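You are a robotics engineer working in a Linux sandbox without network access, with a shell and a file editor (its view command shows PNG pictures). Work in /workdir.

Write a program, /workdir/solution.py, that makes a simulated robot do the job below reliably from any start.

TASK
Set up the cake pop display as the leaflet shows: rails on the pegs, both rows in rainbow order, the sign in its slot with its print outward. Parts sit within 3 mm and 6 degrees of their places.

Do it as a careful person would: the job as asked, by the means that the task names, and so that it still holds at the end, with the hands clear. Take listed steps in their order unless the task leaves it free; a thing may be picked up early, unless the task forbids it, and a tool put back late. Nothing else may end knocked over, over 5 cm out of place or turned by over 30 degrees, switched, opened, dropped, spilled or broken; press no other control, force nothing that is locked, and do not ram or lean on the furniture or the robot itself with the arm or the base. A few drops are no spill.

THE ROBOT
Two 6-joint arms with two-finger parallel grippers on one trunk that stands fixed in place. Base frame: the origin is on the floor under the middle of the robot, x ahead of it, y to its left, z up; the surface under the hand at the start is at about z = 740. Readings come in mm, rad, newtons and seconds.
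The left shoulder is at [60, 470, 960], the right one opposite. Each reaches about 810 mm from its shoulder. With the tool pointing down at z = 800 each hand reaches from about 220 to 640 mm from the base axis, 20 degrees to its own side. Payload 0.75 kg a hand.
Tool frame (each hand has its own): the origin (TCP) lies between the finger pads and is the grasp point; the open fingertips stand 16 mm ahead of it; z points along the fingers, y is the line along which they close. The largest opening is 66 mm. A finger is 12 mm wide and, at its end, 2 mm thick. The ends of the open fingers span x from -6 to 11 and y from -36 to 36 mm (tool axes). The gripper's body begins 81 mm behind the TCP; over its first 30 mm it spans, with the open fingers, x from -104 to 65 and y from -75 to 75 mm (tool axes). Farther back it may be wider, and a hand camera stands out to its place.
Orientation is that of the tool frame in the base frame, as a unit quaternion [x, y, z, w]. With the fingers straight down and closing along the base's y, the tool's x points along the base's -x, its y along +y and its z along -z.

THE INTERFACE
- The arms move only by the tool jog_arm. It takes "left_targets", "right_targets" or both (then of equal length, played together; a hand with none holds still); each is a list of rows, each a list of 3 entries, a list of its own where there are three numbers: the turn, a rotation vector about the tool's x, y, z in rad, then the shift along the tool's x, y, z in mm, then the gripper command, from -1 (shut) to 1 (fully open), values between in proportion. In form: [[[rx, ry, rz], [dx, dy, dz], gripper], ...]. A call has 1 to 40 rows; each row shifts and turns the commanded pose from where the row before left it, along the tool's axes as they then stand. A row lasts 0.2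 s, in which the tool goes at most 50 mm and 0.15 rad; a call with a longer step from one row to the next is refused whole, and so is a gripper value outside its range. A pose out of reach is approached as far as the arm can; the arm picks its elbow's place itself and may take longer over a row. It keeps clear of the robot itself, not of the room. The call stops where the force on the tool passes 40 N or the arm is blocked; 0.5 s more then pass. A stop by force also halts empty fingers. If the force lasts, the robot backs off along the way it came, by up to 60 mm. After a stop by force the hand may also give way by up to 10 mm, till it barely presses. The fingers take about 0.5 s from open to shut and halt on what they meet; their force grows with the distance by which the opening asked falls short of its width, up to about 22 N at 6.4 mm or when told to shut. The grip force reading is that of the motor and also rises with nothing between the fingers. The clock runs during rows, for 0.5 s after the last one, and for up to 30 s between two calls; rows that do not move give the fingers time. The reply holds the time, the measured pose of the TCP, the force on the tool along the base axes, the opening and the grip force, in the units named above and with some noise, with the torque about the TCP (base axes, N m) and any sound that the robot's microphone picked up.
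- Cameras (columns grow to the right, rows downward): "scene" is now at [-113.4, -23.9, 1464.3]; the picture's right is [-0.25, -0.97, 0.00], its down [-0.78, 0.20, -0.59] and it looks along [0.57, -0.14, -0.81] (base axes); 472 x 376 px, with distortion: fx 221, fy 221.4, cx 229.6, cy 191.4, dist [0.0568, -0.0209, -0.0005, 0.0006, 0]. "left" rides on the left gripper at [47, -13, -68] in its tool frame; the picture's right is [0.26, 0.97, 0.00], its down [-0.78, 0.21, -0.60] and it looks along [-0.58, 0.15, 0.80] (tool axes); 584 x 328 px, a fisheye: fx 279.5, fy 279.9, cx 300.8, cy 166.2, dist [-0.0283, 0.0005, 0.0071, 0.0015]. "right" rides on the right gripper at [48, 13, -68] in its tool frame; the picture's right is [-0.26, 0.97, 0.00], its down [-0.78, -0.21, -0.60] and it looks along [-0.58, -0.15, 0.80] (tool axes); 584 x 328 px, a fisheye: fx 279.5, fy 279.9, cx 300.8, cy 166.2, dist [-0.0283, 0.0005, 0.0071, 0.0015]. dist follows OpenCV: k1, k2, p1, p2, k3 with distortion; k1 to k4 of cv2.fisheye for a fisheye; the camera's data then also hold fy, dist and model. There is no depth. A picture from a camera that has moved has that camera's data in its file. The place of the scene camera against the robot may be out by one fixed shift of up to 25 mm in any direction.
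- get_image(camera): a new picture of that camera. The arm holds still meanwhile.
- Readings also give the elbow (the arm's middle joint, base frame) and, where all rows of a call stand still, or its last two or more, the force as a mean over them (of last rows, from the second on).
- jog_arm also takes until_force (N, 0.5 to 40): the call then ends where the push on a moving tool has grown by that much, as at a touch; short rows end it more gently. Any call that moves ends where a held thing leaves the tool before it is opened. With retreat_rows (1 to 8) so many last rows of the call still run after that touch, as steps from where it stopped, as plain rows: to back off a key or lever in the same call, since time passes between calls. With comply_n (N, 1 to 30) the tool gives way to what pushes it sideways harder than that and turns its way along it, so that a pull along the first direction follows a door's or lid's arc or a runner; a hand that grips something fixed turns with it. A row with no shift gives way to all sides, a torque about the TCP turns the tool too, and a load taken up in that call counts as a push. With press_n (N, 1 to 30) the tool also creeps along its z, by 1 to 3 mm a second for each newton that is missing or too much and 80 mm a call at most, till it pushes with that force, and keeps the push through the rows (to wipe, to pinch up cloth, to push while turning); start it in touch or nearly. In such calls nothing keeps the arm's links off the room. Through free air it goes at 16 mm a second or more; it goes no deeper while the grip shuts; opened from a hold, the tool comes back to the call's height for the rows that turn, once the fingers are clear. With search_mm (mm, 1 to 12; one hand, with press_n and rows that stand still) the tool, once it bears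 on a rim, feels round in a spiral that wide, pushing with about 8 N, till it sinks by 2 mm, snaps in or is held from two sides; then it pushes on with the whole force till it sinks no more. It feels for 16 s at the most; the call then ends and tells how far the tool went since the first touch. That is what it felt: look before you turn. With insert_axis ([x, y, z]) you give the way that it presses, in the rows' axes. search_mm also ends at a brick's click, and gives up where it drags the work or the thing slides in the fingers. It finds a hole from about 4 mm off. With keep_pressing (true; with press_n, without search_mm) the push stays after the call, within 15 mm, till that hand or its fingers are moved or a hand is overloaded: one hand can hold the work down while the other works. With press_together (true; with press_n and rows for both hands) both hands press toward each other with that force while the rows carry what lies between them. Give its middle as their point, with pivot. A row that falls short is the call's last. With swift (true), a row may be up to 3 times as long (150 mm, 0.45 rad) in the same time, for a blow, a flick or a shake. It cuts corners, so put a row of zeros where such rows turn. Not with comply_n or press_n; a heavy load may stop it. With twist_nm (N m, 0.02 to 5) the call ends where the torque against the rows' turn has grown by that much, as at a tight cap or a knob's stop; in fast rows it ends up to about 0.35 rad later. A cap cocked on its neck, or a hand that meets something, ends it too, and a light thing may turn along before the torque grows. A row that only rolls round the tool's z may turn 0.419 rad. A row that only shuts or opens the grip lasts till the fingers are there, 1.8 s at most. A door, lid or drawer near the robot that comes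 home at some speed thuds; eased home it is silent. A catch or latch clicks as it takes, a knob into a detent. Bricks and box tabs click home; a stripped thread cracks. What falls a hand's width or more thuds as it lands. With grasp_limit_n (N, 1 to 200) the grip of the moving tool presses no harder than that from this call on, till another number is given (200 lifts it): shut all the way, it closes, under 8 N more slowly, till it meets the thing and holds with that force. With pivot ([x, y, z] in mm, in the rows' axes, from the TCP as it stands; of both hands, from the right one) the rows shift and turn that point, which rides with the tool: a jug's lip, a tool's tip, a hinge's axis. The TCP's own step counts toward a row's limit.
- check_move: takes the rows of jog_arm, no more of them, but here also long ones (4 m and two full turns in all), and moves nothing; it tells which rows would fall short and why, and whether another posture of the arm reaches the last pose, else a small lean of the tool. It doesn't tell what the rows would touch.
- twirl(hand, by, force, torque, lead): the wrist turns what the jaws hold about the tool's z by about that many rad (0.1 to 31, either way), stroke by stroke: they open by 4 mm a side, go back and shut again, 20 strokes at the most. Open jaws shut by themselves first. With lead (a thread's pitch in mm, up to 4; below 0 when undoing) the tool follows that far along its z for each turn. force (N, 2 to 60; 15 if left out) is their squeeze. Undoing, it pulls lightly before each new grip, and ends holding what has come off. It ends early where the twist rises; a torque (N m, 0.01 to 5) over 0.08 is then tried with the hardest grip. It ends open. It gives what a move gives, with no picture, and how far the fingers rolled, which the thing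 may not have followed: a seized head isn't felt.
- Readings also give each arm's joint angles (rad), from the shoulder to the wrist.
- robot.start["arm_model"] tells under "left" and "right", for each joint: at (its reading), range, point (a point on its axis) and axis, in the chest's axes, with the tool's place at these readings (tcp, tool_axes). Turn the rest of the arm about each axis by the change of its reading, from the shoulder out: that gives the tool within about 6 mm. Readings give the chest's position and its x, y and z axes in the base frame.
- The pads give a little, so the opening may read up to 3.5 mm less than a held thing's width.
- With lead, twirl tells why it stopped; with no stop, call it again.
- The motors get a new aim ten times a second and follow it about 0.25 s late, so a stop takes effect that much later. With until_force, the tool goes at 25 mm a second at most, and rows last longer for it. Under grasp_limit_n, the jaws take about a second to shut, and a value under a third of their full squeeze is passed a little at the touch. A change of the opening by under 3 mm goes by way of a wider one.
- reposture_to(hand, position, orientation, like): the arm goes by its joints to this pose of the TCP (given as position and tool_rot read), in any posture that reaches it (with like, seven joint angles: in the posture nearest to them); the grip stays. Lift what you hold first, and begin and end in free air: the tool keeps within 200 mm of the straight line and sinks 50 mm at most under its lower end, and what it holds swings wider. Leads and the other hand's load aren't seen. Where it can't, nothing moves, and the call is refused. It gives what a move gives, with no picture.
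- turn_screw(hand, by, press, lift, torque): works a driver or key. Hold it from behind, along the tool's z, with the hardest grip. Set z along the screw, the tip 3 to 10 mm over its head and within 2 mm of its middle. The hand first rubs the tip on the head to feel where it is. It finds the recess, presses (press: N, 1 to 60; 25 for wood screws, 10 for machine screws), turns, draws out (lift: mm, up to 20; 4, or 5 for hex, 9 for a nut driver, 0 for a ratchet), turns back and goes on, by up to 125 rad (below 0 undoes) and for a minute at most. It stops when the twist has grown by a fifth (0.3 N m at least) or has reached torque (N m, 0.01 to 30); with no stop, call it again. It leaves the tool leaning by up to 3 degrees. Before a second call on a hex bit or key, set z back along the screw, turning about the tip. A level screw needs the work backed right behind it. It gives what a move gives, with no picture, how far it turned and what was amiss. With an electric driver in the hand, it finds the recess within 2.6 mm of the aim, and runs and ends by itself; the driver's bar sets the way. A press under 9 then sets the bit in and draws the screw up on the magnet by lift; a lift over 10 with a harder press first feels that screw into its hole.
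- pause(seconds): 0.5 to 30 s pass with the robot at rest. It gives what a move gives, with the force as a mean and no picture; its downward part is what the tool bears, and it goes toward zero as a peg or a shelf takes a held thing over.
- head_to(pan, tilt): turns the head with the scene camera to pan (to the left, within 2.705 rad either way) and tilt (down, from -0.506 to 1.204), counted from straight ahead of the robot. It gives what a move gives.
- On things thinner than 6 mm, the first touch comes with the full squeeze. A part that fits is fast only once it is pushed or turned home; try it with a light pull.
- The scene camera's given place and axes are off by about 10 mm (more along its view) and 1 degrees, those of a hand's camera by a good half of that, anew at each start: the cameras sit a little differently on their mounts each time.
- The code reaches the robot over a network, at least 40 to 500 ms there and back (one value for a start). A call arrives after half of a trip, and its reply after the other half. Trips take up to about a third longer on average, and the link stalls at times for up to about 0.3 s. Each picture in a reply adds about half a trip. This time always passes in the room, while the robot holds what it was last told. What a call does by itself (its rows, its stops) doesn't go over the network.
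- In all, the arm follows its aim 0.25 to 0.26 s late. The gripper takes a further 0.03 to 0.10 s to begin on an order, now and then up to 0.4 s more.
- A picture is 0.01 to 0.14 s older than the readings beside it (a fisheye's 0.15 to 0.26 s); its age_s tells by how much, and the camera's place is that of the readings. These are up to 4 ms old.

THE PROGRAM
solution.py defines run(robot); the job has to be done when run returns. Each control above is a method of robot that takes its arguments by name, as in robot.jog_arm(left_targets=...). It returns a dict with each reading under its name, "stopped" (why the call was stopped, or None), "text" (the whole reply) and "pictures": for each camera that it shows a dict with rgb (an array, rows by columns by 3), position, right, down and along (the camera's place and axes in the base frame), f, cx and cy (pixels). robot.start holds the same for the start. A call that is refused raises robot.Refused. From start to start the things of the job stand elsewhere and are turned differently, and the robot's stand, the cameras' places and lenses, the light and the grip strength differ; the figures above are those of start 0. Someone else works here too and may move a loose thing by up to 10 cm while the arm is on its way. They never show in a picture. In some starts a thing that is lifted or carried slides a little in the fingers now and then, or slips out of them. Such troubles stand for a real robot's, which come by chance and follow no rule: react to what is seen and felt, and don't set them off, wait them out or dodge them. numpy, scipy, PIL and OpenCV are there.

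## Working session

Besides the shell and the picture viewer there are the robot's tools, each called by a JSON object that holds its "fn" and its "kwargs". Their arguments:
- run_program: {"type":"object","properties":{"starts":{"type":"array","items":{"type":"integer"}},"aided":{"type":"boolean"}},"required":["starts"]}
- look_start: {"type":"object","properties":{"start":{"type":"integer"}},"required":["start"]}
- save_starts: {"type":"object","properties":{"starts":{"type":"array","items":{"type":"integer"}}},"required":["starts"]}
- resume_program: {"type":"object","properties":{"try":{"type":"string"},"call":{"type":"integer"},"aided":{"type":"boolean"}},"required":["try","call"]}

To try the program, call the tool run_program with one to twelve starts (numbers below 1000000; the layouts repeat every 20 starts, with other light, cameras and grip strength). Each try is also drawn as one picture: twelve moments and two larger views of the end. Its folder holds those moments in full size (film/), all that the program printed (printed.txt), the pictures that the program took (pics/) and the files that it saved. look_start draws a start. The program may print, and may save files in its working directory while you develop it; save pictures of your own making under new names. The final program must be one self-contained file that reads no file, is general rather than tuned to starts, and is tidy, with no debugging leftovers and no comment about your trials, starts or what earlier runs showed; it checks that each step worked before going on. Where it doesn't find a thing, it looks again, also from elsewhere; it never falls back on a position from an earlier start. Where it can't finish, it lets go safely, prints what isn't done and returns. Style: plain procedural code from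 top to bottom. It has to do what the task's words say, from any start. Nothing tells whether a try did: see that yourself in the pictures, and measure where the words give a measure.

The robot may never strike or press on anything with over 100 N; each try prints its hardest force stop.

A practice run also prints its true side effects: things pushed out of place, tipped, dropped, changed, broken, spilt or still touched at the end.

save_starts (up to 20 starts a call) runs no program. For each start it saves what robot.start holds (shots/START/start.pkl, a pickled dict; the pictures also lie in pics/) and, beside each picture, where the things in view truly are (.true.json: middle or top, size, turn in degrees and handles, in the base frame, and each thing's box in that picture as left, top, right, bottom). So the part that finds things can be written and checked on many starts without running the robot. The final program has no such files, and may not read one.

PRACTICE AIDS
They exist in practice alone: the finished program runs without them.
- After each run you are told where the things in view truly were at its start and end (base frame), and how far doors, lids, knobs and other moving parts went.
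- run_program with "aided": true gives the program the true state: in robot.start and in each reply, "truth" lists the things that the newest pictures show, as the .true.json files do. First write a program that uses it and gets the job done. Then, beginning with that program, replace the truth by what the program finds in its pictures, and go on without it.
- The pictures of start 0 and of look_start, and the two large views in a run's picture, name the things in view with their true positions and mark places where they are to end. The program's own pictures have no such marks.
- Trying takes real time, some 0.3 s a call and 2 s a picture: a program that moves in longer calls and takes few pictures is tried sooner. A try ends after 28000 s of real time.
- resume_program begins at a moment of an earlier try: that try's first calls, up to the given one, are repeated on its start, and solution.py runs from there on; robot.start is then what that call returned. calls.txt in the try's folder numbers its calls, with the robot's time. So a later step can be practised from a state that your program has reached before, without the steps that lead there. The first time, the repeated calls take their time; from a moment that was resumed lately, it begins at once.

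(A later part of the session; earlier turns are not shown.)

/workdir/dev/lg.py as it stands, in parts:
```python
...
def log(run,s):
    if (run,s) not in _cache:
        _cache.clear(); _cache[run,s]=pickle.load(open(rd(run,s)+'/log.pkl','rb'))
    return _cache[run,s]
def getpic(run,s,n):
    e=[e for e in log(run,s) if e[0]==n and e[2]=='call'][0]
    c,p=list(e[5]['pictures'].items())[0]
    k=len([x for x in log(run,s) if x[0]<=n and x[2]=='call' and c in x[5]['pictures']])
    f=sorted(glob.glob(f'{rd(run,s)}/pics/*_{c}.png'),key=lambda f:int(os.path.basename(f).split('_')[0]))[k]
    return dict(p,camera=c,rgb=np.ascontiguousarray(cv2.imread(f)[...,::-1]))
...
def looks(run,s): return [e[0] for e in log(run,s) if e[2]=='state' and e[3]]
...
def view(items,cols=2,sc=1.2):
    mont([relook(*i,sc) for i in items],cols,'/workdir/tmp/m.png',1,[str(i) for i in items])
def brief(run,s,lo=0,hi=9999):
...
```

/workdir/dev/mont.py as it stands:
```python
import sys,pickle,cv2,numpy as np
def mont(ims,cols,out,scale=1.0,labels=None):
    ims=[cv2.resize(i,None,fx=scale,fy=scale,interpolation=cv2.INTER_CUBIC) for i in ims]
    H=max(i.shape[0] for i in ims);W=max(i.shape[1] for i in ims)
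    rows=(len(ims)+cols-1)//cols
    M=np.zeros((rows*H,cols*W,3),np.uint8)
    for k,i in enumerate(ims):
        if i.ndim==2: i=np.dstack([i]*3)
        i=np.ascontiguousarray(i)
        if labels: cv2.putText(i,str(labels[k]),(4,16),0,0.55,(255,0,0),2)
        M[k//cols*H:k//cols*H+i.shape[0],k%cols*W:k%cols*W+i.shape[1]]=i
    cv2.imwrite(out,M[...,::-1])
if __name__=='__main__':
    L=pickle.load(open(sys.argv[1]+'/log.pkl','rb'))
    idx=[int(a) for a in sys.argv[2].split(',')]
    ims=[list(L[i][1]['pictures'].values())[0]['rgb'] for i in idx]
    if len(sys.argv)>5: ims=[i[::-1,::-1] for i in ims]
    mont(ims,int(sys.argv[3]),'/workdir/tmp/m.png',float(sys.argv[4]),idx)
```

```bash
cd /workdir; cat src/g_move.py src/h_job.py
```

```text
# ---------------------------------------------------------------- moving


def send(robot, hand, aims, **options):
    """Sends joint aims, one a row."""
    arm = ARMS[hand]
    for first in range(0, len(aims), 40):
        part = np.vstack([arm["aim"], aims[first:first + 40]])
        tools = links(hand, part)[5]
        rows = [[turn_of(step).tolist(), step[:3, 3].tolist(), arm["opening"] / 33 - 1]
                for step in inv(tools[:-1]) @ tools[1:]]
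        reply = robot.jog_arm(**{hand + "_targets": rows}, **options)
        arm["aim"] = part[-1]
        take_readings(reply)
        if reply["stopped"]:
            arm["aim"] = arm["q"] - arm["sag"]
            raise RuntimeError(f"the {hand} arm stopped: {reply['stopped']}")


def paced(hand, aims, pace):
    """Cuts a line of joint aims into rows that start and end gently."""
    tools = links(hand, aims)[5]
    steps = inv(tools[:-1]) @ tools[1:]
    sizes = np.maximum(np.linalg.norm(steps[:, :3, 3], axis=1) / 47,
                       Rotation.from_matrix(steps[:, :3, :3]).magnitude() / 0.14)
    along = np.r_[0, np.cumsum(sizes + 1e-9)]
    for count in itertools.count(1):
        k = np.arange(count)
        rows = np.minimum(np.minimum(0.45 * (k + 1), 0.08 * 2.2 ** np.minimum(k[::-1], 5)), pace)
        if rows.sum() >= along[-1]:
            break
    marks = np.cumsum(np.r_[rows, 0]) * along[-1] / rows.sum()
    return np.column_stack([np.interp(marks, along, column) for column in aims.T])


def drive(robot, hand, path, pace=1.0, in_air=True):
    """Follows true joint angles. Each aim leads its joint by the friction, which is learnt in free air."""
    arm = ARMS[hand]
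    path = np.vstack([arm["q"], path - arm["errors"].sum(0)])
    lead, aims = arm["aim"] - arm["q"], [arm["aim"]]
    for a, b in zip(path, path[1:]):
        way = np.sign(b - a) * (abs(b - a) > 0.0006)
        lead = np.where(way, way * arm["friction"] - arm["sag"], lead)
        aims += list(np.linspace(a, b, 16) + lead)
    send(robot, hand, paced(hand, np.array(aims), pace))
    note("drive", hand, path[0], path[-1], arm["q"], arm["aim"], way, in_air, arm["sag"], arm["friction"])  #DEV
    if in_air:
        miss = (arm["q"] - path[-1]) * abs(way) * (1, 1, 1, 0.5, 0.5, 0.5)
        arm["sag"] = arm["sag"] + 0.4 * miss
        arm["friction"] = np.clip(arm["friction"] - 0.2 * way * miss, 0.3 * FRICTION, 3 * FRICTION)


def glide(robot, hand, goal, pace=0.4, in_air=True):
    """A short straight move of the tool."""
    start = where(hand)
    step = inv(start) @ goal
    path = joints_for(hand, np.array([start @ pose(part * step[:3, 3], part * turn_of(step)) for part in (0.5, 1)]))
    if path[:, 2].min() - ARMS[hand]["errors"][0, 2] < 0.15:
        raise RuntimeError(f"out of the {hand} hand's reach")
    drive(robot, hand, path, pace, in_air)


def nudge(robot, hand, point, shift, in_air=True):
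    """A fine shift of a point on the tool. The wrist, whose joints stick and jump, is left alone."""
    drive(robot, hand, shift_joints(hand, true_joints(hand), point, shift), 0.3, in_air)


def travel(robot, hand, goal):
    if abs(goal - true_joints(hand)).max() > 0.06:
        drive(robot, hand, plan_travel(hand, goal))


def set_opening(robot, hand, opening, **options):
    ARMS[hand]["opening"] = opening
    send(robot, hand, np.array([ARMS[hand]["aim"]] * 2), **options)


def park(robot, hand):
    """Takes a hand to its side of the board, from where its camera sees the whole job."""
    side = 1 if hand == "left" else -1
    if not held_by(hand):
        ARMS[hand]["opening"] = 66
    goal = np.array([-0.85 * side, -0.35, 1.9, 0, 1.25, 0]) + ARMS[hand]["errors"].sum(0)
    if THINGS:
        travel(robot, hand, goal)
    else:
        drive(robot, hand, goal)


# ---------------------------------------------------------------- looking

AT_REST = (0.0003, 0.0003, 0.001, 0.2, 0.2, 0.03)
IN_HAND = (0.004, 0.004, 0.002, 0.3, 0.3, 0.2)
SEEN = 0.55


def picture(robot, camera):
    pic = dict(robot.get_image(camera=camera)["pictures"][camera], camera=camera)
    if camera == "scene":
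        FRAMES["scene"]["local"] = camera_pose(pic)
    return pic


def unsettle(name, turn, shift):
    """Allows for a part having moved: in the fingers about the grip, else on what it stands on."""
    frame = FRAMES[name]
    if frame["parent"] in HANDS:
        tool = inv(frame["local"])
        about_grip = np.zeros((6, 6))
        about_grip[:3, :3] = about_grip[3:, 3:] = tool[:3, :3]
        about_grip[3:, :3] = np.cross(carry(tool, (3, 0, 8)), tool[:3, :3].T).T
        flat = 1 if kind_of(name) == "pop" else 0.35
        about_grip *= (flat * turn, turn, flat * turn, shift, shift / 2, shift)
        STATE["cov"][frame["terms"], frame["terms"]] += about_grip @ about_grip.T
    elif kind_of(name) == "pop":
        loosen(name, (turn, turn, 0, 0.1, 0.1, 0.1 * shift))
    else:
        loosen(name, (0, 0, turn / 2, shift, shift, 0))


def look(robot, camera, *wanted):
    """Corrects the model with a new picture, in which the wanted things have to be found."""
    pic = picture(robot, camera)
    for name in THINGS:
        loosen(name, IN_HAND if FRAMES[name]["parent"] in HANDS else AT_REST)
    memory = remember()
    snapshot(camera, wanted)  #DEV
    shares = align(pic, THINGS, screens_for(camera))
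    missing = [name for name in wanted if shares[name] < SEEN]
    if missing:
        note("missing", camera, {name: round(shares[name], 2) for name in wanted})  #DEV
        restore(memory)
        align(pic, [name for name in THINGS if name not in missing], screens_for(camera) + missing)
        for name in missing:
            unsettle(name, 0.08, 6)
        align(pic, missing, screens_for(camera) + [name for name in THINGS if name not in missing][:0])
        shares = align(pic, THINGS, screens_for(camera))
        missing = [name for name in wanted if shares[name] < SEEN]
    note("look", camera, {name: round(shares[name], 2) for name in wanted}, shares)  #DEV
    if missing:
        restore(memory)
        raise RuntimeError(f"{', '.join(missing)} not seen where expected")
    return shares


def first_survey(robot):
    for hand in HANDS:
        park(robot, hand)
    for pan, tilt in ((-0.05, 0.92), (0.15, 0.8), (-0.25, 1.0), (0.0, 1.1)):
        robot.head_to(pan=pan, tilt=tilt)
        memory = remember()
        pic = picture(robot, "scene")
        snapshot("scene", ())  #DEV
        if find_everything(pic):
            for hand in HANDS:
                look(robot, hand)
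            return True
        restore(memory)
    return False


def survey(robot):
    """With both arms out of the way, finds again whatever has been moved."""
    for hand in HANDS:
        park(robot, hand)
    pic = picture(robot, "scene")
    snapshot("scene", ())  #DEV
    on_board = [name for name in LOOSE if FRAMES[name]["parent"] == "board"]
    memory = remember()
    shares = align(pic, THINGS, screens_for("scene"))
    moved = [name for name in on_board if shares[name] < SEEN]
    note("survey", moved, {name: round(shares[name], 2) for name in on_board})  #DEV
    restore(memory)
    for name in moved:
        find(pic, name, 128, 128, 0.6, [other for other in on_board if other not in moved])
    align(pic, THINGS, screens_for("scene"))
    for hand in HANDS:
        look(robot, hand)


# ---------------------------------------------------------------- taking and placing


def pick(robot, name, hand, grip):
    handling, holder = HANDLING[kind_of(name)], FRAMES[name]["parent"]
    park(robot, other_hand(hand))
    ARMS[hand]["opening"] = handling["take"]
    travel(robot, hand, joints_for(hand, where(name) @ grip @ pose((0, 0, -STAND_OFF))))
    look(robot, hand, name)
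    glide(robot, hand, where(name) @ grip @ pose((0, 0, -26)))
    glide(robot, hand, where(name) @ grip)
    for attempt in range(4):
        look(robot, hand, name)
        miss = carry(where(name) @ grip, (3, 0, 10)) - carry(where(hand), (3, 0, 10))
        note("grip miss", miss.round(1))  #DEV
        if np.linalg.norm(miss) < 1.8 + 0.5 * attempt:
            break
        nudge(robot, hand, (3, 0, 10), miss)
    before = inv(where(hand)) @ where(name)
    set_opening(robot, hand, 0, grasp_limit_n=handling["force"])
    note("gap", ARMS[hand]["gap"])  #DEV
    if not holds(hand, name):
        let_go(robot, hand, handling["take"])
        raise RuntimeError(f"{name} is not in the fingers")
    centred = shifted(before, (0, -carry(before @ grip, (3, 0, 8))[1], 0))
    set_frame(name, hand, centred)
    unsettle(name, 0.04, 1.5)
    glide(robot, hand, shifted(where(hand), (0, 0, handling["depth"] + 18)), in_air=False)


def holds(hand, name):
    return -4.5 < ARMS[hand]["gap"] - HANDLING[kind_of(name)]["width"] < 4


def let_go(robot, hand, opening):
    set_opening(robot, hand, opening)
    glide(robot, hand, where(hand) @ pose((0, 0, -STAND_OFF)))


def misses(name, goal):
    """How far the points of a part that must fit are from their goals."""
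    keys = HANDLING[kind_of(name)]["keys"]
    return carry(goal, keys) - carry(where(name), keys)


def watch(robot, name, holder, cameras):
    if not holds(FRAMES[name]["parent"], name):
        raise RuntimeError(f"{name} has slipped out")
    for camera in cameras:
        look(robot, camera, *([name, holder] if camera == cameras[0] else []))


def line_up(robot, name, holder, mouth, cameras):
    """Brings a held part to rest just over the mouth of its seat."""
    hand = FRAMES[name]["parent"]
    for attempt in range(12):
        goal = shifted(where(holder) @ mouth, (0, 0, 4))
        miss = misses(name, goal)
        skew, lean = miss - miss.mean(0), np.linalg.norm(goal[:3, 2] - where(name)[:3, 2])
        slack = 1 + 0.08 * attempt
        note("line", attempt, miss.mean(0).round(1), skew[0].round(1), round(lean, 3))  #DEV
        if lean > 0.03 * slack or (abs(skew) > np.array((0.8, 0.8, 1.5)) * slack).any() or abs(miss).max() > 10:
            glide(robot, hand, goal @ inv(FRAMES[name]["local"]))
        elif np.hypot(*miss.mean(0)[:2]) > 0.7 * slack or abs(miss[:, 2].mean()) > 3:
            nudge(robot, hand, FRAMES[name]["local"][:3, 3], miss.mean(0))
        else:
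            return
        watch(robot, name, holder, cameras)
    raise RuntimeError(f"{name} could not be lined up")


def place(robot, name, holder, seat):
    frame, handling = FRAMES[name], HANDLING[kind_of(name)]
    hand, mouth = frame["parent"], shifted(seat, (0, 0, handling["depth"]))
    costs = grip_costs(hand, name, where(holder) @ seat, inv(frame["local"])[None], handling["leave"])[0]
    if not np.isfinite(costs.min()):
        raise RuntimeError(f"the place of {name} is out of reach")
    set_frame(name, hand, frame["local"] @ spin(2, -handling["turns"][costs.argmin()]))
    unsettle(name, 0.04, 1.5)
    travel(robot, hand, joints_for(hand, shifted(where(holder) @ mouth, (0, 0, 18)) @ inv(frame["local"])))
    cameras = [hand]
    if kind_of(name) != "pop":
        lookout = plan_lookout(other_hand(hand), name, where(holder) @ mouth)
        if lookout is not None:
            ARMS[other_hand(hand)]["opening"] = 16
            travel(robot, other_hand(hand), lookout)
        cameras.insert(0, other_hand(hand))
    for attempt in range(4):
        watch(robot, name, holder, cameras)
        line_up(robot, name, holder, mouth, cameras)
        aim = misses(name, where(holder) @ mouth).mean(0) - (0, 0, handling["bite"])
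        nudge(robot, hand, frame["local"][:3, 3], aim, in_air=False)
        unsettle(name, 0.02, 1)
        watch(robot, name, holder, cameras)
        miss = misses(name, where(holder) @ mouth)
        note("bite", miss.round(1))  #DEV
        if miss[:, 2].min() > 0.45 * handling["bite"] and abs(miss[:, :2]).max() < 2:
            break
        nudge(robot, hand, frame["local"][:3, 3], (0, 0, 5 + max(miss[:, 2].max(), 0)), in_air=False)
        unsettle(name, 0.02, 1)
    else:
        raise RuntimeError(f"{name} does not go in")
    glide(robot, hand, shifted(where(holder) @ seat, (0, 0, 1)) @ inv(frame["local"]), 0.2, in_air=False)
    unsettle(name, 0.02, 1)  #DEV
    watch(robot, name, holder, cameras)  #DEV
    note("down", misses(name, where(holder) @ seat).round(1))  #DEV
    set_frame(name, holder, seat, IN_HOLE if kind_of(name) == "pop" else IN_SLOT)
    loosen(name, (0, 0, 0, 0, 0, 2))
    let_go(robot, hand, handling["leave"])
    look(robot, cameras[0], name)
    note("seated", misses(name, where(holder) @ seat).round(1), turn_of(frame["local"]).round(3))  #DEV


# ---------------------------------------------------------------- the job


def in_place(name, holder, seat):
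    return FRAMES[name]["parent"] == holder and np.linalg.norm(misses(name, where(holder) @ seat), axis=1).max() < 8


def rail_of(row):
    return next((name for name in ("rail 1", "rail 2") if in_place(name, "stand", pose(RAIL_SEATS[row]))), None)


def hole_seats(holder):
    return [pose((x, y, HOLE_FLOOR)) for (x, y, _), _ in FRAMES[holder]["shape"]["spots"][:6]]


def reach_to(hand, T):
    return np.linalg.norm(T[:2, 3] - ARMS[hand]["shoulder"][:2])


def nearest_hand(name):
    return min(HANDS, key=lambda hand: reach_to(hand, where(name)))


def open_steps():
    """The moves of the first unfinished step, the most urgent first: part, holder and seat."""
    for row in ("front", "back"):
        if not rail_of(row):
            spare = [name for name in ("rail 1", "rail 2") if name not in map(rail_of, RAIL_SEATS)]
            return [(min(spare, key=lambda name: (FRAMES[name]["parent"] == "board", where(name)[0, 3])),
                     "stand", pose(RAIL_SEATS[row]))]
    spare = [name for name in THINGS if kind_of(name) == "pop"]
    for row in ("back", "front"):
        rail, moves = rail_of(row), []
        for colour, seat in zip(RAINBOW, hole_seats(rail)):
            goal = where(rail) @ seat
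            name = min((name for name in spare if colour in name),
                       key=lambda name: (not in_place(name, rail, seat), kind_of(FRAMES[name]["parent"]) == "block",
                                         reach_to(nearest_hand(name), goal)))
            spare.remove(name)
            if not in_place(name, rail, seat):
                hand = nearest_hand(name)
                rank = (kind_of(FRAMES[name]["parent"]) == "block", hand != STATE.get("busy"), -reach_to(hand, goal))
                moves.append((rank, (name, rail, seat)))
        if moves:
            return [move for _, move in sorted(moves, key=lambda ranked: ranked[0])]
    return [] if in_place("sign", "stand", pose(SIGN_SEAT)) else [("sign", "stand", pose(SIGN_SEAT))]


def free_holes():
    """The rails' empty holes, first those that both hands reach best."""
    holes = [(rail, seat) for rail in map(rail_of, RAIL_SEATS) for seat in hole_seats(rail)
             if not any(in_place(name, rail, seat) for name in THINGS if kind_of(name) == "pop")]
    return sorted(holes, key=lambda hole: max(reach_to(hand, where(hole[0]) @ hole[1]) for hand in HANDS))


def bring(robot, name, holder, seat):
    """Takes a part to its seat, or a pop that no one hand gets there to a hole half way."""
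    if FRAMES[name]["parent"] not in HANDS:
        for holder, seat in [(holder, seat)] + (free_holes() if kind_of(name) == "pop" else []):
            plan = plan_grip(name, where(holder) @ seat)
            if plan:
                break
        else:
            raise RuntimeError(f"no hand can bring {name} to its place")
        STATE["busy"] = plan[0]
        note("bring", name, holder, seat[:3, 3], STATE["plan"])  #DEV
        pick(robot, name, *plan)
    place(robot, name, holder, seat)


def run(robot):
    new_model(robot.start)
    if not first_survey(robot):
        print("Not done: the parts were not found.")
        return
    troubles = 0
    while open_steps() and troubles < 4:
        try:
            bring(robot, *open_steps()[0])
        except RuntimeError as trouble:
            print("Looking again:", trouble)
            note("trouble", str(trouble))  #DEV
            troubles += 1
            survey(robot)
    for hand in HANDS:
        park(robot, hand)
```

```bash
cd /workdir/dev; cat build.py devlog.py lg.py r1.py r2.py t_drv.py ed.py; cat fake.py
```

```text
import sys,glob
src=''.join(open(f).read() for f in sorted(glob.glob('/workdir/src/*.py')))
if sys.argv[1:]==['final']:
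    src=''.join(l for l in src.splitlines(True) if not l.rstrip().endswith('#DEV'))
else:
    src+=open('/workdir/dev/devlog.py').read()
    for f in sys.argv[1:]: src+='\n'+open(f).read()
open('/workdir/solution.py','w').write(src)
compile(src,'solution.py','exec');print(len(src.splitlines()),'lines')


# ---- development wrapper
import pickle as _pickle, copy as _copy, time as _time, traceback as _tb
_LOG = []
_C = {"n": 0, "t": 0.0}
def note(*a):
    _LOG.append((_C["n"], _C["t"]) + _copy.deepcopy(a))
def snapshot(camera, wanted):
    note("state", camera, wanted, {k: dict(v) for k, v in FRAMES.items()}, list(THINGS), {k: dict(v) for k, v in ARMS.items()},
         {k: (v.astype(np.float32) if k == "cov" else v) for k, v in STATE.items() if k not in ("shown",)})
class _Robot:
    def __init__(self, robot):
        self._r = robot; self.start = robot.start; self.Refused = robot.Refused
    def __getattr__(self, name):
        def call(**kw):
            if _C["t"] > _C.get("limit", 1e9): raise KeyboardInterrupt("time limit")
            r = getattr(self._r, name)(**kw)
            _C["n"] += 1; _C["t"] = r.get("t", _C["t"])
            slim = {k: v for k, v in r.items() if k not in ("pictures", "text")}
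            if r.get("stopped"): slim["text"] = r["text"]
            slim["pictures"] = {c: {k: v for k, v in p.items() if k != "rgb"} for c, p in r.get("pictures", {}).items()}
            note("call", name, {k: (len(v) if k.endswith("targets") else v) for k, v in kw.items()}, slim, _time.process_time(), _time.time())
            return r
        return call
_run = run
def run(robot):
    note("start", {k: v for k, v in robot.start.items()})
    try:
        (globals().get("dev_run") or _run)(_Robot(robot))
    except BaseException:
        print(_tb.format_exc()[-700:])
    finally:
        snapshot(None, ())
        _pickle.dump(_LOG, open("log.pkl", "wb"))
        print("t", _C["t"], "calls", _C["n"], "cpu", round(_time.process_time()))
exec(open('/workdir/dev/v.py').read())
def note(*a): pass
def snapshot(*a): pass
def rd(run,s): return glob.glob(f'/workdir/runs/{run:03d}_*start{s}')[0]
_cache={}
def log(run,s):
    if (run,s) not in _cache:
        _cache.clear(); _cache[run,s]=pickle.load(open(rd(run,s)+'/log.pkl','rb'))
    return _cache[run,s]
def getpic(run,s,n):
    e=[e for e in log(run,s) if e[0]==n and e[2]=='call'][0]
    c,p=list(e[5]['pictures'].items())[0]
    k=len([x for x in log(run,s) if x[0]<=n and x[2]=='call' and c in x[5]['pictures']])
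    f=sorted(glob.glob(f'{rd(run,s)}/pics/*_{c}.png'),key=lambda f:int(os.path.basename(f).split('_')[0]))[k]
    return dict(p,camera=c,rgb=np.ascontiguousarray(cv2.imread(f)[...,::-1]))
def setstate(e):
    for store in (FRAMES, THINGS, ARMS, STATE): store.clear()
    e=copy.deepcopy(e)
    FRAMES.update(e[5]);THINGS.extend(e[6]);ARMS.update(e[7]);STATE.update(e[8]);STATE['cov']=STATE['cov'].astype(float)
    for n in THINGS: FRAMES[n]['shape']=pop_shape(n.split()[1]) if kind_of(n)=='pop' else SHAPES[kind_of(n)]
    return e[3],e[4]
def state(run,s,n): return setstate([e for e in log(run,s) if e[0]==n and e[2]=='state'][0])
def looks(run,s): return [e[0] for e in log(run,s) if e[2]=='state' and e[3]]
def show(run,s,kinds=None,lo=0,hi=9999,skip=('state','call','start','drive')):
    for e in log(run,s):
        if lo<=e[0]<=hi and (e[2] in kinds if kinds else e[2] not in skip):
            print(e[0],e[1],*[str(x).replace('np.float64','').replace('np.int64','').replace('\n','') for x in (e[2:5] if e[2]=='look' else e[2:])])
class Still:
    def __init__(s,p): s.p=p
    def get_image(s,camera): return {'pictures':{camera:s.p}}
def relook(run,s,n,sc=1.2):
    c,w=state(run,s,n);p=getpic(run,s,n)
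    try: sh=look(Still(p),c,*w)
    except RuntimeError as e: print(n,e)
    return overlay(p,sc)
def view(items,cols=2,sc=1.2):
    mont([relook(*i,sc) for i in items],cols,'/workdir/tmp/m.png',1,[str(i) for i in items])
def brief(run,s,lo=0,hi=9999):
    out=''
    f=lambda a:','.join('%.1f'%x for x in np.ravel(a))
    for e in log(run,s):
        if not lo<=e[0]<=hi: continue
        k=e[2]
        if k=='bring': out+=f'\n#{e[0]} t{e[1]:.0f} {e[3]}->{e[4]} {e[5][1]:.0f} {e[6][0]} g{e[6][1]}:'
        elif k=='look' and e[4]: out+=' '+'/'.join('%d'%(100*v) for v in e[4].values())
        elif k=='grip miss': out+=f' G({f(e[3])})'
        elif k=='gap': out+=f' gap{e[3]}'
        elif k=='line': out+=f' L({f(e[4])}'+(f'|{f(e[5])}' if abs(e[5]).max() else '')+f'|{e[6]*1000:.0f})'
        elif k in('bite','down','seated'): out+=f' #{e[0]}{k}({f(e[3])})'
        elif k not in ('state','call','start','drive','look'): out+=f' [#{e[0]} {k} '+' '.join(str(x).replace('np.float64','') for x in e[3:])+']'
    print(s,out)
def dev_run(robot):
    _C["limit"] = 200
    new_model(robot.start)
    if not first_survey(robot):
        print("not found", STATE["shares"], STATE["likeness"][0]); return
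    done = troubles = 0
    while done < 5 and troubles < 2:
        try:
            bring(robot, *(open_steps()[0] if done < 4 else ("sign", "stand", pose(SIGN_SEAT))))
            done += 1
        except RuntimeError as trouble:
            print(_C["t"], trouble); note("trouble", str(trouble))
            troubles += 1
            survey(robot)
    print("done", done)
def dev_run(robot):
    new_model(robot.start)
    for h in HANDS: park(robot, h)
    h = "right"; arm = ARMS[h]
    drive(robot, h, np.array([0.87, 0.88, 0.72, -0.38, 0.88, -0.78]))
    def step(tag, d, n=1, still=0, tiny=0, **kw):
        a = arm["aim"]; b = a + np.array(d) * 1e-3
        rows = list(np.linspace(a, b, n + 1)[1:]) + [b + np.array([0, 0, 0, 0, 0, tiny * (k % 2)]) for k in range(still, 0, -1)] + [b] * (tiny > 0)
        send(robot, h, np.array(rows), **kw)
        note("x", tag, arm["aim"], arm["q"])
    for i in range(10): step("waist", [3, 0, 0, 0, 0, 0])
    for i in range(10): step("roll", [0, 0, 0, 0, 0, 3])
    for i in range(12): step("sh", [0, 4, 0, 0, 0, 0])
    for i in range(12): step("sh4+3", [0, -6, 0, 0, 0, 0], 4, 3)
    for i in range(10): step("alt", [0, 50 * (-1) ** i, 0, 0, 0, 0], 4, 1)
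    for i in range(10): step("swift", [0, 6, 0, 0, 0, 0], swift=True)
    for i in range(8): step("until", [0, 4, 0, 0, 0, 0], until_force=40)
    for i in range(8): step("tiny", [0, -6, 0, 0, 0, 0], 1, 4, 1e-4)
    for i in range(10): step("elbow", [0, 0, 4, 0, 0, 0])
    for i in range(10): step("elbow-", [0, 0, -4, 0, 0, 0])
    for i in range(10): step("small", [0.4, 0, 0, 0, 0, 0])
    print(robot.check_move(right_targets=[[[0, 0, 0], [0, 0, 1], 1]])["text"][:600])
    print(robot.check_move(right_targets=[[[0, 0, 0], [-400, 0, 0], 1]])["text"][:600])
exec(open('lg.py').read())
run,s,lo,hi=map(int,sys.argv[1:5])
I=lambda a:' '.join('%4d'%round(x*1000) for x in a)
L=log(run,s)
for i,e in enumerate(L):
    if e[2]=='drive' and lo<=e[0]<=hi and e[3]=='right':
        _,_,_,h,q0,q1,q,aim,way,air,sag,fr=e
        nxt=[x for x in L[i:] if x[2]=='state'][0]
        print('%3d'%e[0],'A' if air else 'c','want',I(np.clip(q1-q0,-.099,.099)),'| miss',I(q-q1),'| lag',I(q-aim),'| sag',I(sag[:3]),'fr',I(fr[:3]))
def sub(f,a,b):
    f='/workdir/'+f; s=open(f).read(); assert s.count(a)==1,(s.count(a),a); open(f,'w').write(s.replace(a,b))
def func(f,name,new):
    f='/workdir/'+f; s=open(f).read(); a=s.index('def '+name+'('); b=s.find('\n\n\n',a)
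    open(f,'w').write(s[:a]+new.strip('\n')+(s[b:] if b>0 else '\n'))
# kinematic dry run: perfect arms, no pictures
exec(open("v.py").read())
exec(open('devlog.py').read())
_note=note
def note(*a):
    if a[0] in('bring','trouble'): print('%.0f'%R.t,*a, '%.1f'%time.process_time())
def snapshot(*a): pass
class Fake:
    Refused=ValueError
    def __init__(s,st): s.start=st; s.t=0; s.gap={'left':66,'right':66}; s.T={}
    def jog_arm(s,left_targets=None,right_targets=None,**k):
        h='left' if left_targets else 'right'; rows=left_targets or right_targets
        for hh in HANDS: s.T.setdefault(hh,links(hh,ARMS[hh]['aim'])[5])
        for r,d,g in rows:
            assert np.linalg.norm(r)<=.15 and np.linalg.norm(d)<=50,(r,d)
            s.T[h]=s.T[h]@pose(d,r)
        s.t+=.2*len(rows)+.7
        s.gap[h]=(g+1)*33 if g>-1 else (6 if not [1 for n in THINGS if kind_of(n)=='pop' and kind_of(FRAMES[n]['parent'])!='rail'] and open_steps()[0][0]=='sign' else 28)
        out={'stopped':None}
        for hh in HANDS:
            a=ARMS[hh];c=joints_for(hh,s.T[hh])
            q=np.clip(a['q'],c+SAG-FRICTION,c+SAG+FRICTION)
            j=np.zeros(7);j[JOINTS]=(q-a['zero'])*a['signs']
            out[hh+'_joint angles']=j;out[hh+'_finger_gap']=s.gap[hh]
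        return out
    def head_to(s,**k): pass
    def get_image(s,camera): return {'pictures':{camera:SCENE}}
VIEWS=[]
def render(camera):
    p=R.start['pictures'][camera];v,u=np.mgrid[0:328:2,0:584:2];x=(u-p['cx'])/p['f'];y=(v-p['cy'])/p['f'];a=np.hypot(x,y)+1e-9
    rays=np.stack([x/a*np.sin(a),y/a*np.sin(a),np.cos(a)],-1).reshape(-1,3)
    return cast(solids(THINGS+screens_for(camera),where(camera+' lens')),rays)[1].reshape(164,292,3).astype(np.uint8)[::-1,::-1]*(a<1.04)[::-1,::-1,None]
def look(robot,camera,*w):
    key=(camera,tuple(held_by('left')+held_by('right')))
    if '-r' in sys.argv and key not in [k for k,_ in VIEWS]: VIEWS.append((key,render(camera)))
    robot.t+=.6; return dict.fromkeys(THINGS,1.)
_pt=plan_travel
def plan_travel(h,g):
    t=time.process_time();p=_pt(h,g)
    if '-v' in sys.argv or STATE['travel'][2]<0: print('    travel',h,STATE['travel'],g,'%.2f'%(time.process_time()-t))
    return p
_fe=find_everything
def find_everything(p):
    ok=_fe(p)
    FRAMES['board']['local']=pose((421+DX,-30+DY,748))
    FRAMES['stand']['local']=pose((68+SX,SY,0))
    return ok
DX,DY,SX,SY=[float(a) for a in sys.argv[1:5]]
L=load(5,7);i=[k for k,e in enumerate(L) if e[0]==('pic','scene')][0];SCENE=pic_of(L[i])
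R=Fake(L[0][1]);_run(R);print('t',R.t,'cpu',time.process_time())
if VIEWS: mont([v for _,v in VIEWS],5,'../tmp/m.png')
```

View /workdir/start0/pics/000_scene.png

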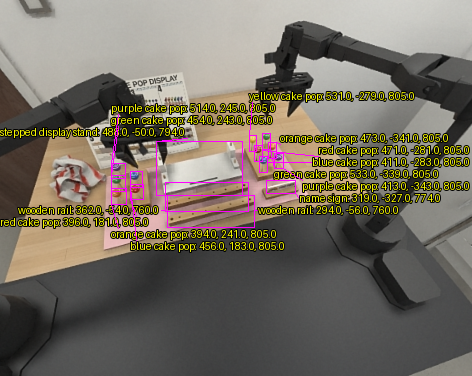

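```bash
cd /workdir/dev; cat v.py; python -c "
exec(open('lg.py').read())
for s in (3,5,10): brief(7,s)
"
```

```text
import sys,pickle,json,os,time,glob,copy
os.environ['OPENBLAS_NUM_THREADS']='1'
for f in sorted(glob.glob('/workdir/src/*.py')): exec(compile(open(f).read(),f,'exec'))
from mont import mont
np.set_printoptions(precision=2,suppress=True,linewidth=200)
def load(run,s=None):
    return pickle.load(open(glob.glob(f'/workdir/runs/{run:03d}_*'+('' if s is None else f'start{s}'))[0]+'/log.pkl','rb'))
def pic_of(e): return list(e[1]['pictures'].values())[0]
def shot(s): return pickle.load(open(f'/workdir/shots/{s}/start.pkl','rb'))
def rpose(r,h):
    T=pose(r[h+'_position']);T[:3,:3]=Rotation.from_quat(r[h+'_tool_rot']).as_matrix();return T
def reset():
    FRAMES.clear();ARMS.clear();STATE.clear();STATE['cov']=np.zeros((0,0))
def overlay(pic,s=2,shown=None,flip=True):
    im=cv2.resize(pic['rgb'],None,fx=s,fy=s,interpolation=cv2.INTER_CUBIC)
    uv,h=(shown or STATE['shown'])[:2]
    for u,k in zip(uv,h): cv2.circle(im,tuple(np.round(((u+.5)*s-.5)*16).astype(int).tolist()),16,(0,255,0) if k else (255,0,0),-1,cv2.LINE_8,4)
    return np.ascontiguousarray(im[::-1,::-1]) if flip and pic['model']=='fisheye' else im
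def dim_terms(cam,names,Dd,keys,rebuild,prior):
    """normal equations for dimensions after marginalising the state"""
    from scipy.spatial import cKDTree
    _,hits,e,J,change,moved=STATE['shown']
    view=where(cam)
    P0=contours(solids(names,view))[0]
    correct(-change); Pb=contours(solids(names,where(cam)))[0]; correct(change)
    idx=cKDTree(Pb).query(e['P'])[1]
    G=[]
    for k in keys:
        Dd[k]+=1e-4;rebuild();P1=contours(solids(names,view))[0];Dd[k]-=1e-4
        G.append(np.einsum('ni,nij,nj->n',e['normal'],e['flow'],(P1-P0)[idx]*1e4))
    rebuild()
    G=np.array(G).T;H=np.einsum('ni,nik->nk',e['normal'],J);w=e['weight']
    y=e['found']+H@(moved-change)
    C=np.linalg.solve(np.eye(len(prior))+prior@(H.T*w)@H,prior)
    B=(G.T*w)@H
    return (G.T*w)@G-B@C@B.T,(G.T*w)@y-B@C@((H.T*w)@y)
def calib0(p,h,Tr,gap=66):
    reset()
    set_frame(h,None,Tr,np.zeros(6))
    set_frame(h+' cam',h,inv(Tr)@camera_pose(p),[.012,.012,.012,4,4,9])
    set_frame(h+' tips',h,np.eye(4),np.zeros(6),fingers(gap,FINGER_END))
    set_frame(h+' fingers',h,np.eye(4),np.zeros(6),fingers(gap,[(-20,-20,21,0,21)]+FINGER_HULL[1:]))
    align(p,h+' cam',[h+' tips'],[h+' fingers'])
    return FRAMES[h+' cam']['local']
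def truth0(s): return json.load(open(f'/workdir/shots/{s%20}/pics/000_scene.true.json'))['things']
def layout_T(s):
    A=np.array([x['centre'][:2] for x in truth0(1)]);B=np.array([x['centre'][:2] for x in truth0(s)])
    k=[0,1,2,9,10,11,12,13,14,15];A=A[k];B=B[k]
    a=A-A.mean(0);b=B-B.mean(0);th=np.arctan2((a[:,0]*b[:,1]-a[:,1]*b[:,0]).sum(),(a*b).sum())
    return pose([*B.mean(0),0],[0,0,th])@pose([*-A.mean(0),0])
3 
#6 t7 rail 2->stand 0 right g2: 84 85 G(-1.2,1.0,-0.7) gap27.4 84/70 L(-2.0,4.3,-9.1|0.6,0.0,1.1|17) 79/62 L(0.8,-2.2,1.4|-0.3,-0.0,-0.0|4) 76/64 L(-0.9,-0.7,0.5|-0.8,-0.0,-0.1|4) 79/63 L(-0.7,-0.5,0.3|-1.0,-0.0,0.0|5) 83/60 #29bite(-2.3,-1.5,0.6,-0.2,-1.4,0.2) 80/66 L(-0.1,-0.5,5.9|-0.8,-0.0,0.5|10) 75/65 L(0.6,0.2,6.8|-1.1,-0.0,0.9|13) 85/60 L(1.4,-0.1,0.7|0.0,0.0,0.7|5) 86/64 L(0.7,-0.8,-1.2|0.2,0.0,0.6|4) 77/64 L(-0.1,-0.4,-1.3|0.1,0.0,0.7|6) 85/68 #47bite(-1.0,-1.0,2.0,-0.8,-1.0,-0.6) 86/66 L(-1.0,-1.0,4.6|-0.2,-0.0,1.4|11) 85/68 L(-1.2,-0.9,4.2|-0.2,-0.0,1.5|11) 85/67 L(0.2,0.4,3.5|-0.3,-0.0,1.8|13) 80/65 L(1.6,1.5,1.5|-0.1,-0.0,0.8|8) 84/71 L(-0.6,-1.4,-2.3|0.1,0.0,-1.2|9) 78/65 L(1.0,0.3,2.3|-0.5,-0.0,-0.5|4) 79/67 L(0.2,0.8,-1.3|-0.6,-0.0,-0.6|4) 81/66 #71bite(-2.5,-0.7,1.1,0.7,-0.6,1.3) 86/67 L(-1.1,-0.9,-0.2|-0.2,-0.0,-0.7|7) 82/64 L(-0.5,-0.3,0.1|-0.3,-0.0,-0.5|6) 63/70 #80bite(0.2,0.3,8.7,1.9,0.4,7.5) 67/72 #83down(0.4,-0.6,-1.5,1.7,-0.5,-2.7) 74 #86seated(0.1,-0.2,0.1,0.4,-0.2,-0.2)
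#86 t64 rail 1->stand 0 right g7: 71 56 G(-1.0,-0.2,-0.8) gap27.6 87/73 L(-0.7,2.5,-7.2|0.4,0.0,1.3|16) 91/65 L(0.3,-0.7,2.2|1.4,0.1,1.8|25) 90/62 L(1.5,-1.3,5.6|0.6,0.0,-0.3|11) 91/56 L(1.0,-1.9,3.5|0.5,0.0,-0.7|9) 90/60 L(0.2,-0.3,0.4|-0.1,-0.0,-0.7|7) 87/56 #113bite(-1.1,-0.8,2.7,-0.1,-0.8,3.2) 90/66 L(-0.5,-0.2,-0.6|-0.4,-0.0,-0.5|4) 91/61 #119bite(-0.3,-0.1,6.2,0.1,-0.0,4.9) [#121 missing left {'rail 1': (0.9), 'stand': (0.53)}] 90/33 [#121 trouble stand not seen where expected] [#124 survey ['stand'] {'stand': (0.14), 'block 1': (0.9), 'block 2': (0.74), 'rest': (0.9)}] 93/77 L(-2.5,4.4,-16.3|-1.4,1.0,17.5|127) 91/63 L(-2.3,-0.7,0.7|-0.7,-0.0,0.2|9) 91/63 L(-1.6,-0.1,3.7|-1.5,-0.1,0.0|8) 87/61 L(1.3,-0.0,0.6|0.5,0.0,0.4|3) 87/65 L(-0.9,0.2,-1.8|0.1,0.0,0.5|6) 87/63 L(0.8,0.7,0.8|0.7,0.0,0.3|4) 87/61 L(-0.4,-0.2,0.4|0.6,0.0,0.3|4) 85/61 #151bite(0.0,0.0,9.1,-0.8,-0.1,3.5) 87/56 L(-0.2,-0.3,2.7|0.2,0.0,3.0|21) 84/60 L(-1.0,0.7,2.3|-0.4,-0.0,0.5|4) 88/64 L(-0.8,0.7,1.9|-0.3,-0.0,0.3|3) 87/63 L(-0.6,0.6,1.9|-0.2,-0.0,0.2|2) 87/63 L(-0.5,0.7,1.7|-0.2,-0.0,0.2|2) 90/65 #169bite(0.0,-0.3,4.7,-0.4,-0.4,4.3) 94/57 #172down(0.0,-0.1,-5.5,-0.5,-0.2,-4.8) 95 #175seated(-0.0,0.0,-0.3,-0.1,0.0,-0.4)
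#175 t138 pop yellow 2->rail 1 23 right g6: 61 64 G(0.3,-2.6,-1.9) 63 G(-0.2,-1.1,-0.2) gap26.2 66/96 L(-1.2,2.3,-12.7|52) 64/92 L(-2.6,-0.0,-3.3|14) 64/95 L(1.3,-1.4,1.3|12) 69/89 L(1.9,1.5,0.9|8) 74/92 L(0.5,0.4,-0.7|13) 59/82 #197bite(-0.3,0.8,6.2) 60/79 #199down(-1.9,-0.3,-2.2) 69 #202seated(0.1,-0.0,-0.3)
#202 t171 pop green 2->rail 1 -23 right g3: 75 82 G(-1.4,-1.5,0.8) 81 G(-1.7,-0.1,-0.9) gap28.1 88/80 L(3.9,-5.5,-11.3|36) 89/84 L(-0.4,2.8,-0.0|8) 86/76 L(0.8,0.1,1.6|9) 83/74 #219bite(0.0,0.1,6.5) 81/75 #221down(0.0,-0.1,-1.0) 81 #224seated(0.0,-0.1,-0.8)
#224 t198 sign->stand 0 right g1:
5 
#6 t7 rail 2->stand 0 right g3: 89 79 G(0.6,0.7,0.8) gap27.5 79/72 L(0.5,3.6,-8.9|0.2,0.0,0.6|15) 84/68 L(0.3,0.8,1.3|1.0,0.0,1.4|18) 79/67 L(1.1,-0.7,0.6|0.2,0.0,0.3|5) 80/68 L(-0.5,-0.9,-0.9|0) 86/66 L(-0.8,-1.0,-1.1|-0.1,-0.0,-0.1|4) 86/70 L(-1.0,-1.4,-1.2|-0.3,0.0,-0.5|7) 84/63 L(0.9,-0.1,-0.0|-0.5,-0.0,0.3|3) 64/67 #38bite(-0.5,-0.1,7.8,0.1,-0.1,6.3) 68/73 #41down(-0.1,-0.3,-0.8,0.7,-0.3,-2.0) 73 #44seated(0.1,-0.3,-0.3,0.2,-0.3,-0.5)
#44 t40 rail 1->stand 0 right g7: 72 73 G(-1.3,1.1,-0.8) 69 G(-1.1,0.2,-0.8) gap27.5 90/71 L(-2.5,4.1,-9.0|-1.1,0.0,-0.3|15) 87/69 L(1.2,-1.8,1.6|0.2,0.0,-0.9|8) 88/70 L(0.3,-0.2,1.6|-0.2,0.0,-1.0|8) 84/65 #67bite(0.3,-0.1,7.8,0.1,-0.1,9.3) 85/59 #70down(-0.5,-0.2,-0.5,-0.4,-0.2,-1.0) 92 #73seated(-0.2,-0.2,-0.5,-0.2,-0.2,-0.8)
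#73 t70 pop yellow 2->rail 1 23 right g5: 66 80 G(1.2,-0.6,1.4) 77 G(-2.2,-1.9,-2.2) 76 G(-1.9,0.3,-0.4) gap28.1 73/83 L(6.4,-7.6,-13.7|44) 77/87 L(-0.4,0.6,-0.7|4) 72/72 #91bite(-0.5,-1.0,6.7) 72/68 #93down(0.2,0.0,0.2) 76 #96seated(-0.0,-0.0,0.1)
#96 t102 pop green 1->rail 1 -23 right g5: 88 88 G(-0.0,-1.3,0.4) gap28.3 74/86 L(6.2,-8.3,-14.7|49) 77/75 L(0.5,1.8,3.2|7) 74/79 L(0.4,0.5,-0.2|9) 75/72 #111bite(0.2,-0.7,7.4) 77/66 #113down(0.8,0.2,-1.9) 85 #116seated(-0.0,-0.1,0.1)
#116 t130 sign->stand 0 right g1: 68 69 G(2.5,-1.1,-1.9) 69 G(0.1,1.1,-0.3) gap4.8 [#128 missing left {'sign': (0.31), 'stand': (0.77)}] 9/78 [#128 trouble sign not seen where expected] [#131 survey [] {'stand': (0.75), 'block 1': (0.89), 'block 2': (0.8), 'rest': (0.85)}] [#136 missing left {'sign': (0.19), 'stand': (0.79)}] 42/79 [#136 trouble sign not seen where expected] [#139 survey [] {'stand': (0.71), 'block 1': (0.89), 'block 2': (0.77), 'rest': (0.91)}]
10 
#6 t7 rail 2->stand 0 right g3: 86 77 G(2.0,0.9,-0.0) 70 G(-0.4,-1.2,0.6) gap27.8 74/66 L(-1.3,1.9,-8.8|0.5,-0.0,0.1|13) 73/60 L(0.8,-1.0,1.0|1.2,0.0,1.1|19) [#24 missing left {'rail 2': (0.77), 'stand': (0.54)}] 77/56 L(0.6,-0.8,0.1|0.2,-0.0,-0.1|7) [#27 missing left {'rail 2': (0.79), 'stand': (0.55)}] 83/55 [#27 trouble stand not seen where expected] [#30 survey [] {'stand': (0.83), 'rail 1': (0.89), 'block 1': (0.93), 'block 2': (0.8), 'rest': (0.74)}] 83/71 L(-1.6,1.9,-13.0|-0.3,0.0,-0.4|6) 79/64 L(-0.4,-0.1,0.4|0.6,0.0,-0.3|3) 64/72 #42bite(-0.2,-0.4,7.8,0.5,-0.4,7.0) 66/73 #45down(-0.2,-0.3,-1.3,0.6,-0.3,-2.9) 74 #48seated(-0.0,-0.1,-0.4,0.5,-0.1,-0.6)
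#48 t58 rail 1->stand 0 right g7: 76 59 G(0.3,-1.2,-1.1) gap27.8 76/70 L(-2.3,-0.0,-9.5|-0.8,0.0,-1.3|18) 85/57 L(-0.6,0.4,1.2|-0.8,0.0,0.3|3) 86/65 #66bite(0.1,-0.0,6.7,0.5,-0.0,7.0) 89/64 #69down(-0.2,-0.8,-2.7,0.4,-0.8,-2.3) 93 #72seated(0.1,-0.2,-0.6,-0.1,-0.2,-0.9)
#72 t87 pop yellow 1->rail 1 23 right g5: 69 72 G(3.0,-2.1,2.5) 82 G(-3.0,-2.3,-2.5) 82 G(-0.9,-0.5,0.2) gap28.2 82/83 L(3.1,-2.4,-12.0|15) 83/81 L(-1.2,1.5,5.0|9) 86/88 L(0.6,0.7,3.8|11) 88/90 L(-1.3,-1.6,-2.2|5) 86/90 L(-1.4,-1.1,-3.1|6) 87/85 L(0.8,-0.3,3.8|9) 89/85 L(1.0,0.5,3.1|11) 84/90 L(-0.7,-0.3,-1.8|1) 83/84 #102bite(0.3,1.0,7.1) 76/79 #104down(0.3,0.5,-0.4) 78 #107seated(0.1,-0.0,-0.2)
#107 t132 pop green 2->rail 1 -23 right g3: 85 84 G(-1.2,-1.6,0.7) 93 G(-0.8,-0.1,2.1) gap28.0 76/86 L(0.5,-7.2,-14.1|53) 74/88 L(-3.4,1.5,0.3|12) 75/79 L(1.8,1.9,3.1|16) 77/87 L(-1.1,-2.4,-1.9|13) 77/78 L(-0.7,-1.3,0.9|12) 77/82 L(-0.4,-0.2,2.4|12) 78/84 #130bite(0.2,1.0,3.3) 72/72 #132down(0.2,0.5,-0.2) 81 #135seated(-0.0,0.0,0.1)
#135 t169 sign->stand 0 right g2: 68 69 G(0.0,-0.2,-2.8) 69 G(0.0,-0.1,-0.8) gap5.0 [#147 missing left {'sign': (0.54), 'stand': (0.75)}] 53/75 [#147 trouble sign not seen where expected] [#150 survey [] {'stand': (0.65), 'block 1': (0.93), 'block 2': (0.89), 'rest': (0.72)}]
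```

```bash
cd /workdir/dev; python -c "
exec(open('lg.py').read())
print(looks(7,5)[-14:]); print(looks(7,3))
ims=[]
for n in (120,124,128,136):
    try:
        p=getpic(7,5,n); ims.append(cv2.resize(p['rgb'][::-1,::-1],None,fx=1.5,fy=1.5))
    except Exception as e: print(n,e)
for e in log(7,5):
    if e[2]=='call' and e[0]>=116: print(e[0],e[3],e[4])
"
```

```text
[111, 113, 116, 118, 121, 123, 128, 131, 132, 133, 136, 139, 140, 141]
[4, 5, 6, 8, 11, 16, 17, 19, 20, 22, 23, 25, 26, 28, 29, 31, 32, 34, 35, 37, 38, 40, 41, 43, 44, 46, 47, 49, 50, 52, 53, 55, 56, 58, 59, 61, 62, 64, 65, 67, 68, 70, 71, 73, 74, 76, 77, 79, 80, 82, 83, 86, 89, 92, 97, 98, 100, 101, 103, 104, 106, 107, 109, 110, 112, 113, 115, 116, 118, 119, 121, 124, 125, 126, 129, 130, 132, 133, 135, 136, 138, 139, 141, 142, 144, 145, 147, 148, 150, 151, 153, 154, 156, 157, 159, 160, 162, 163, 165, 166, 168, 169, 171, 172, 175, 178, 181, 183, 187, 189, 191, 193, 195, 197, 199, 202, 204, 207, 209, 213, 215, 217, 219, 221, 224]
120 list index out of range
124 list index out of range
116 get_image {'camera': 'right'}
117 jog_arm {'right_targets': 13}
118 get_image {'camera': 'right'}
119 jog_arm {'right_targets': 4}
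120 jog_arm {'right_targets': 5}
121 get_image {'camera': 'right'}
122 jog_arm {'right_targets': 3}
123 get_image {'camera': 'right'}
124 jog_arm {'right_targets': 2, 'grasp_limit_n': 200}
125 jog_arm {'right_targets': 5}
126 jog_arm {'right_targets': 15}
127 jog_arm {'left_targets': 12}
128 get_image {'camera': 'left'}
129 jog_arm {'left_targets': 12}
130 jog_arm {'right_targets': 14}
131 get_image {'camera': 'scene'}
132 get_image {'camera': 'left'}
133 get_image {'camera': 'right'}
134 jog_arm {'right_targets': 14}
135 jog_arm {'left_targets': 12}
136 get_image {'camera': 'left'}
137 jog_arm {'left_targets': 12}
138 jog_arm {'right_targets': 14}
139 get_image {'camera': 'scene'}
140 get_image {'camera': 'left'}
141 get_image {'camera': 'right'}
```

```bash
cd /workdir/dev; python -c "
exec(open('lg.py').read())
view([(7,5,118),(7,5,123),(7,5,128),(7,5,133),(7,10,147),(7,5,136)],2,1.6)
"
```

```text
147 sign not seen where expected
136 sign not seen where expected
```

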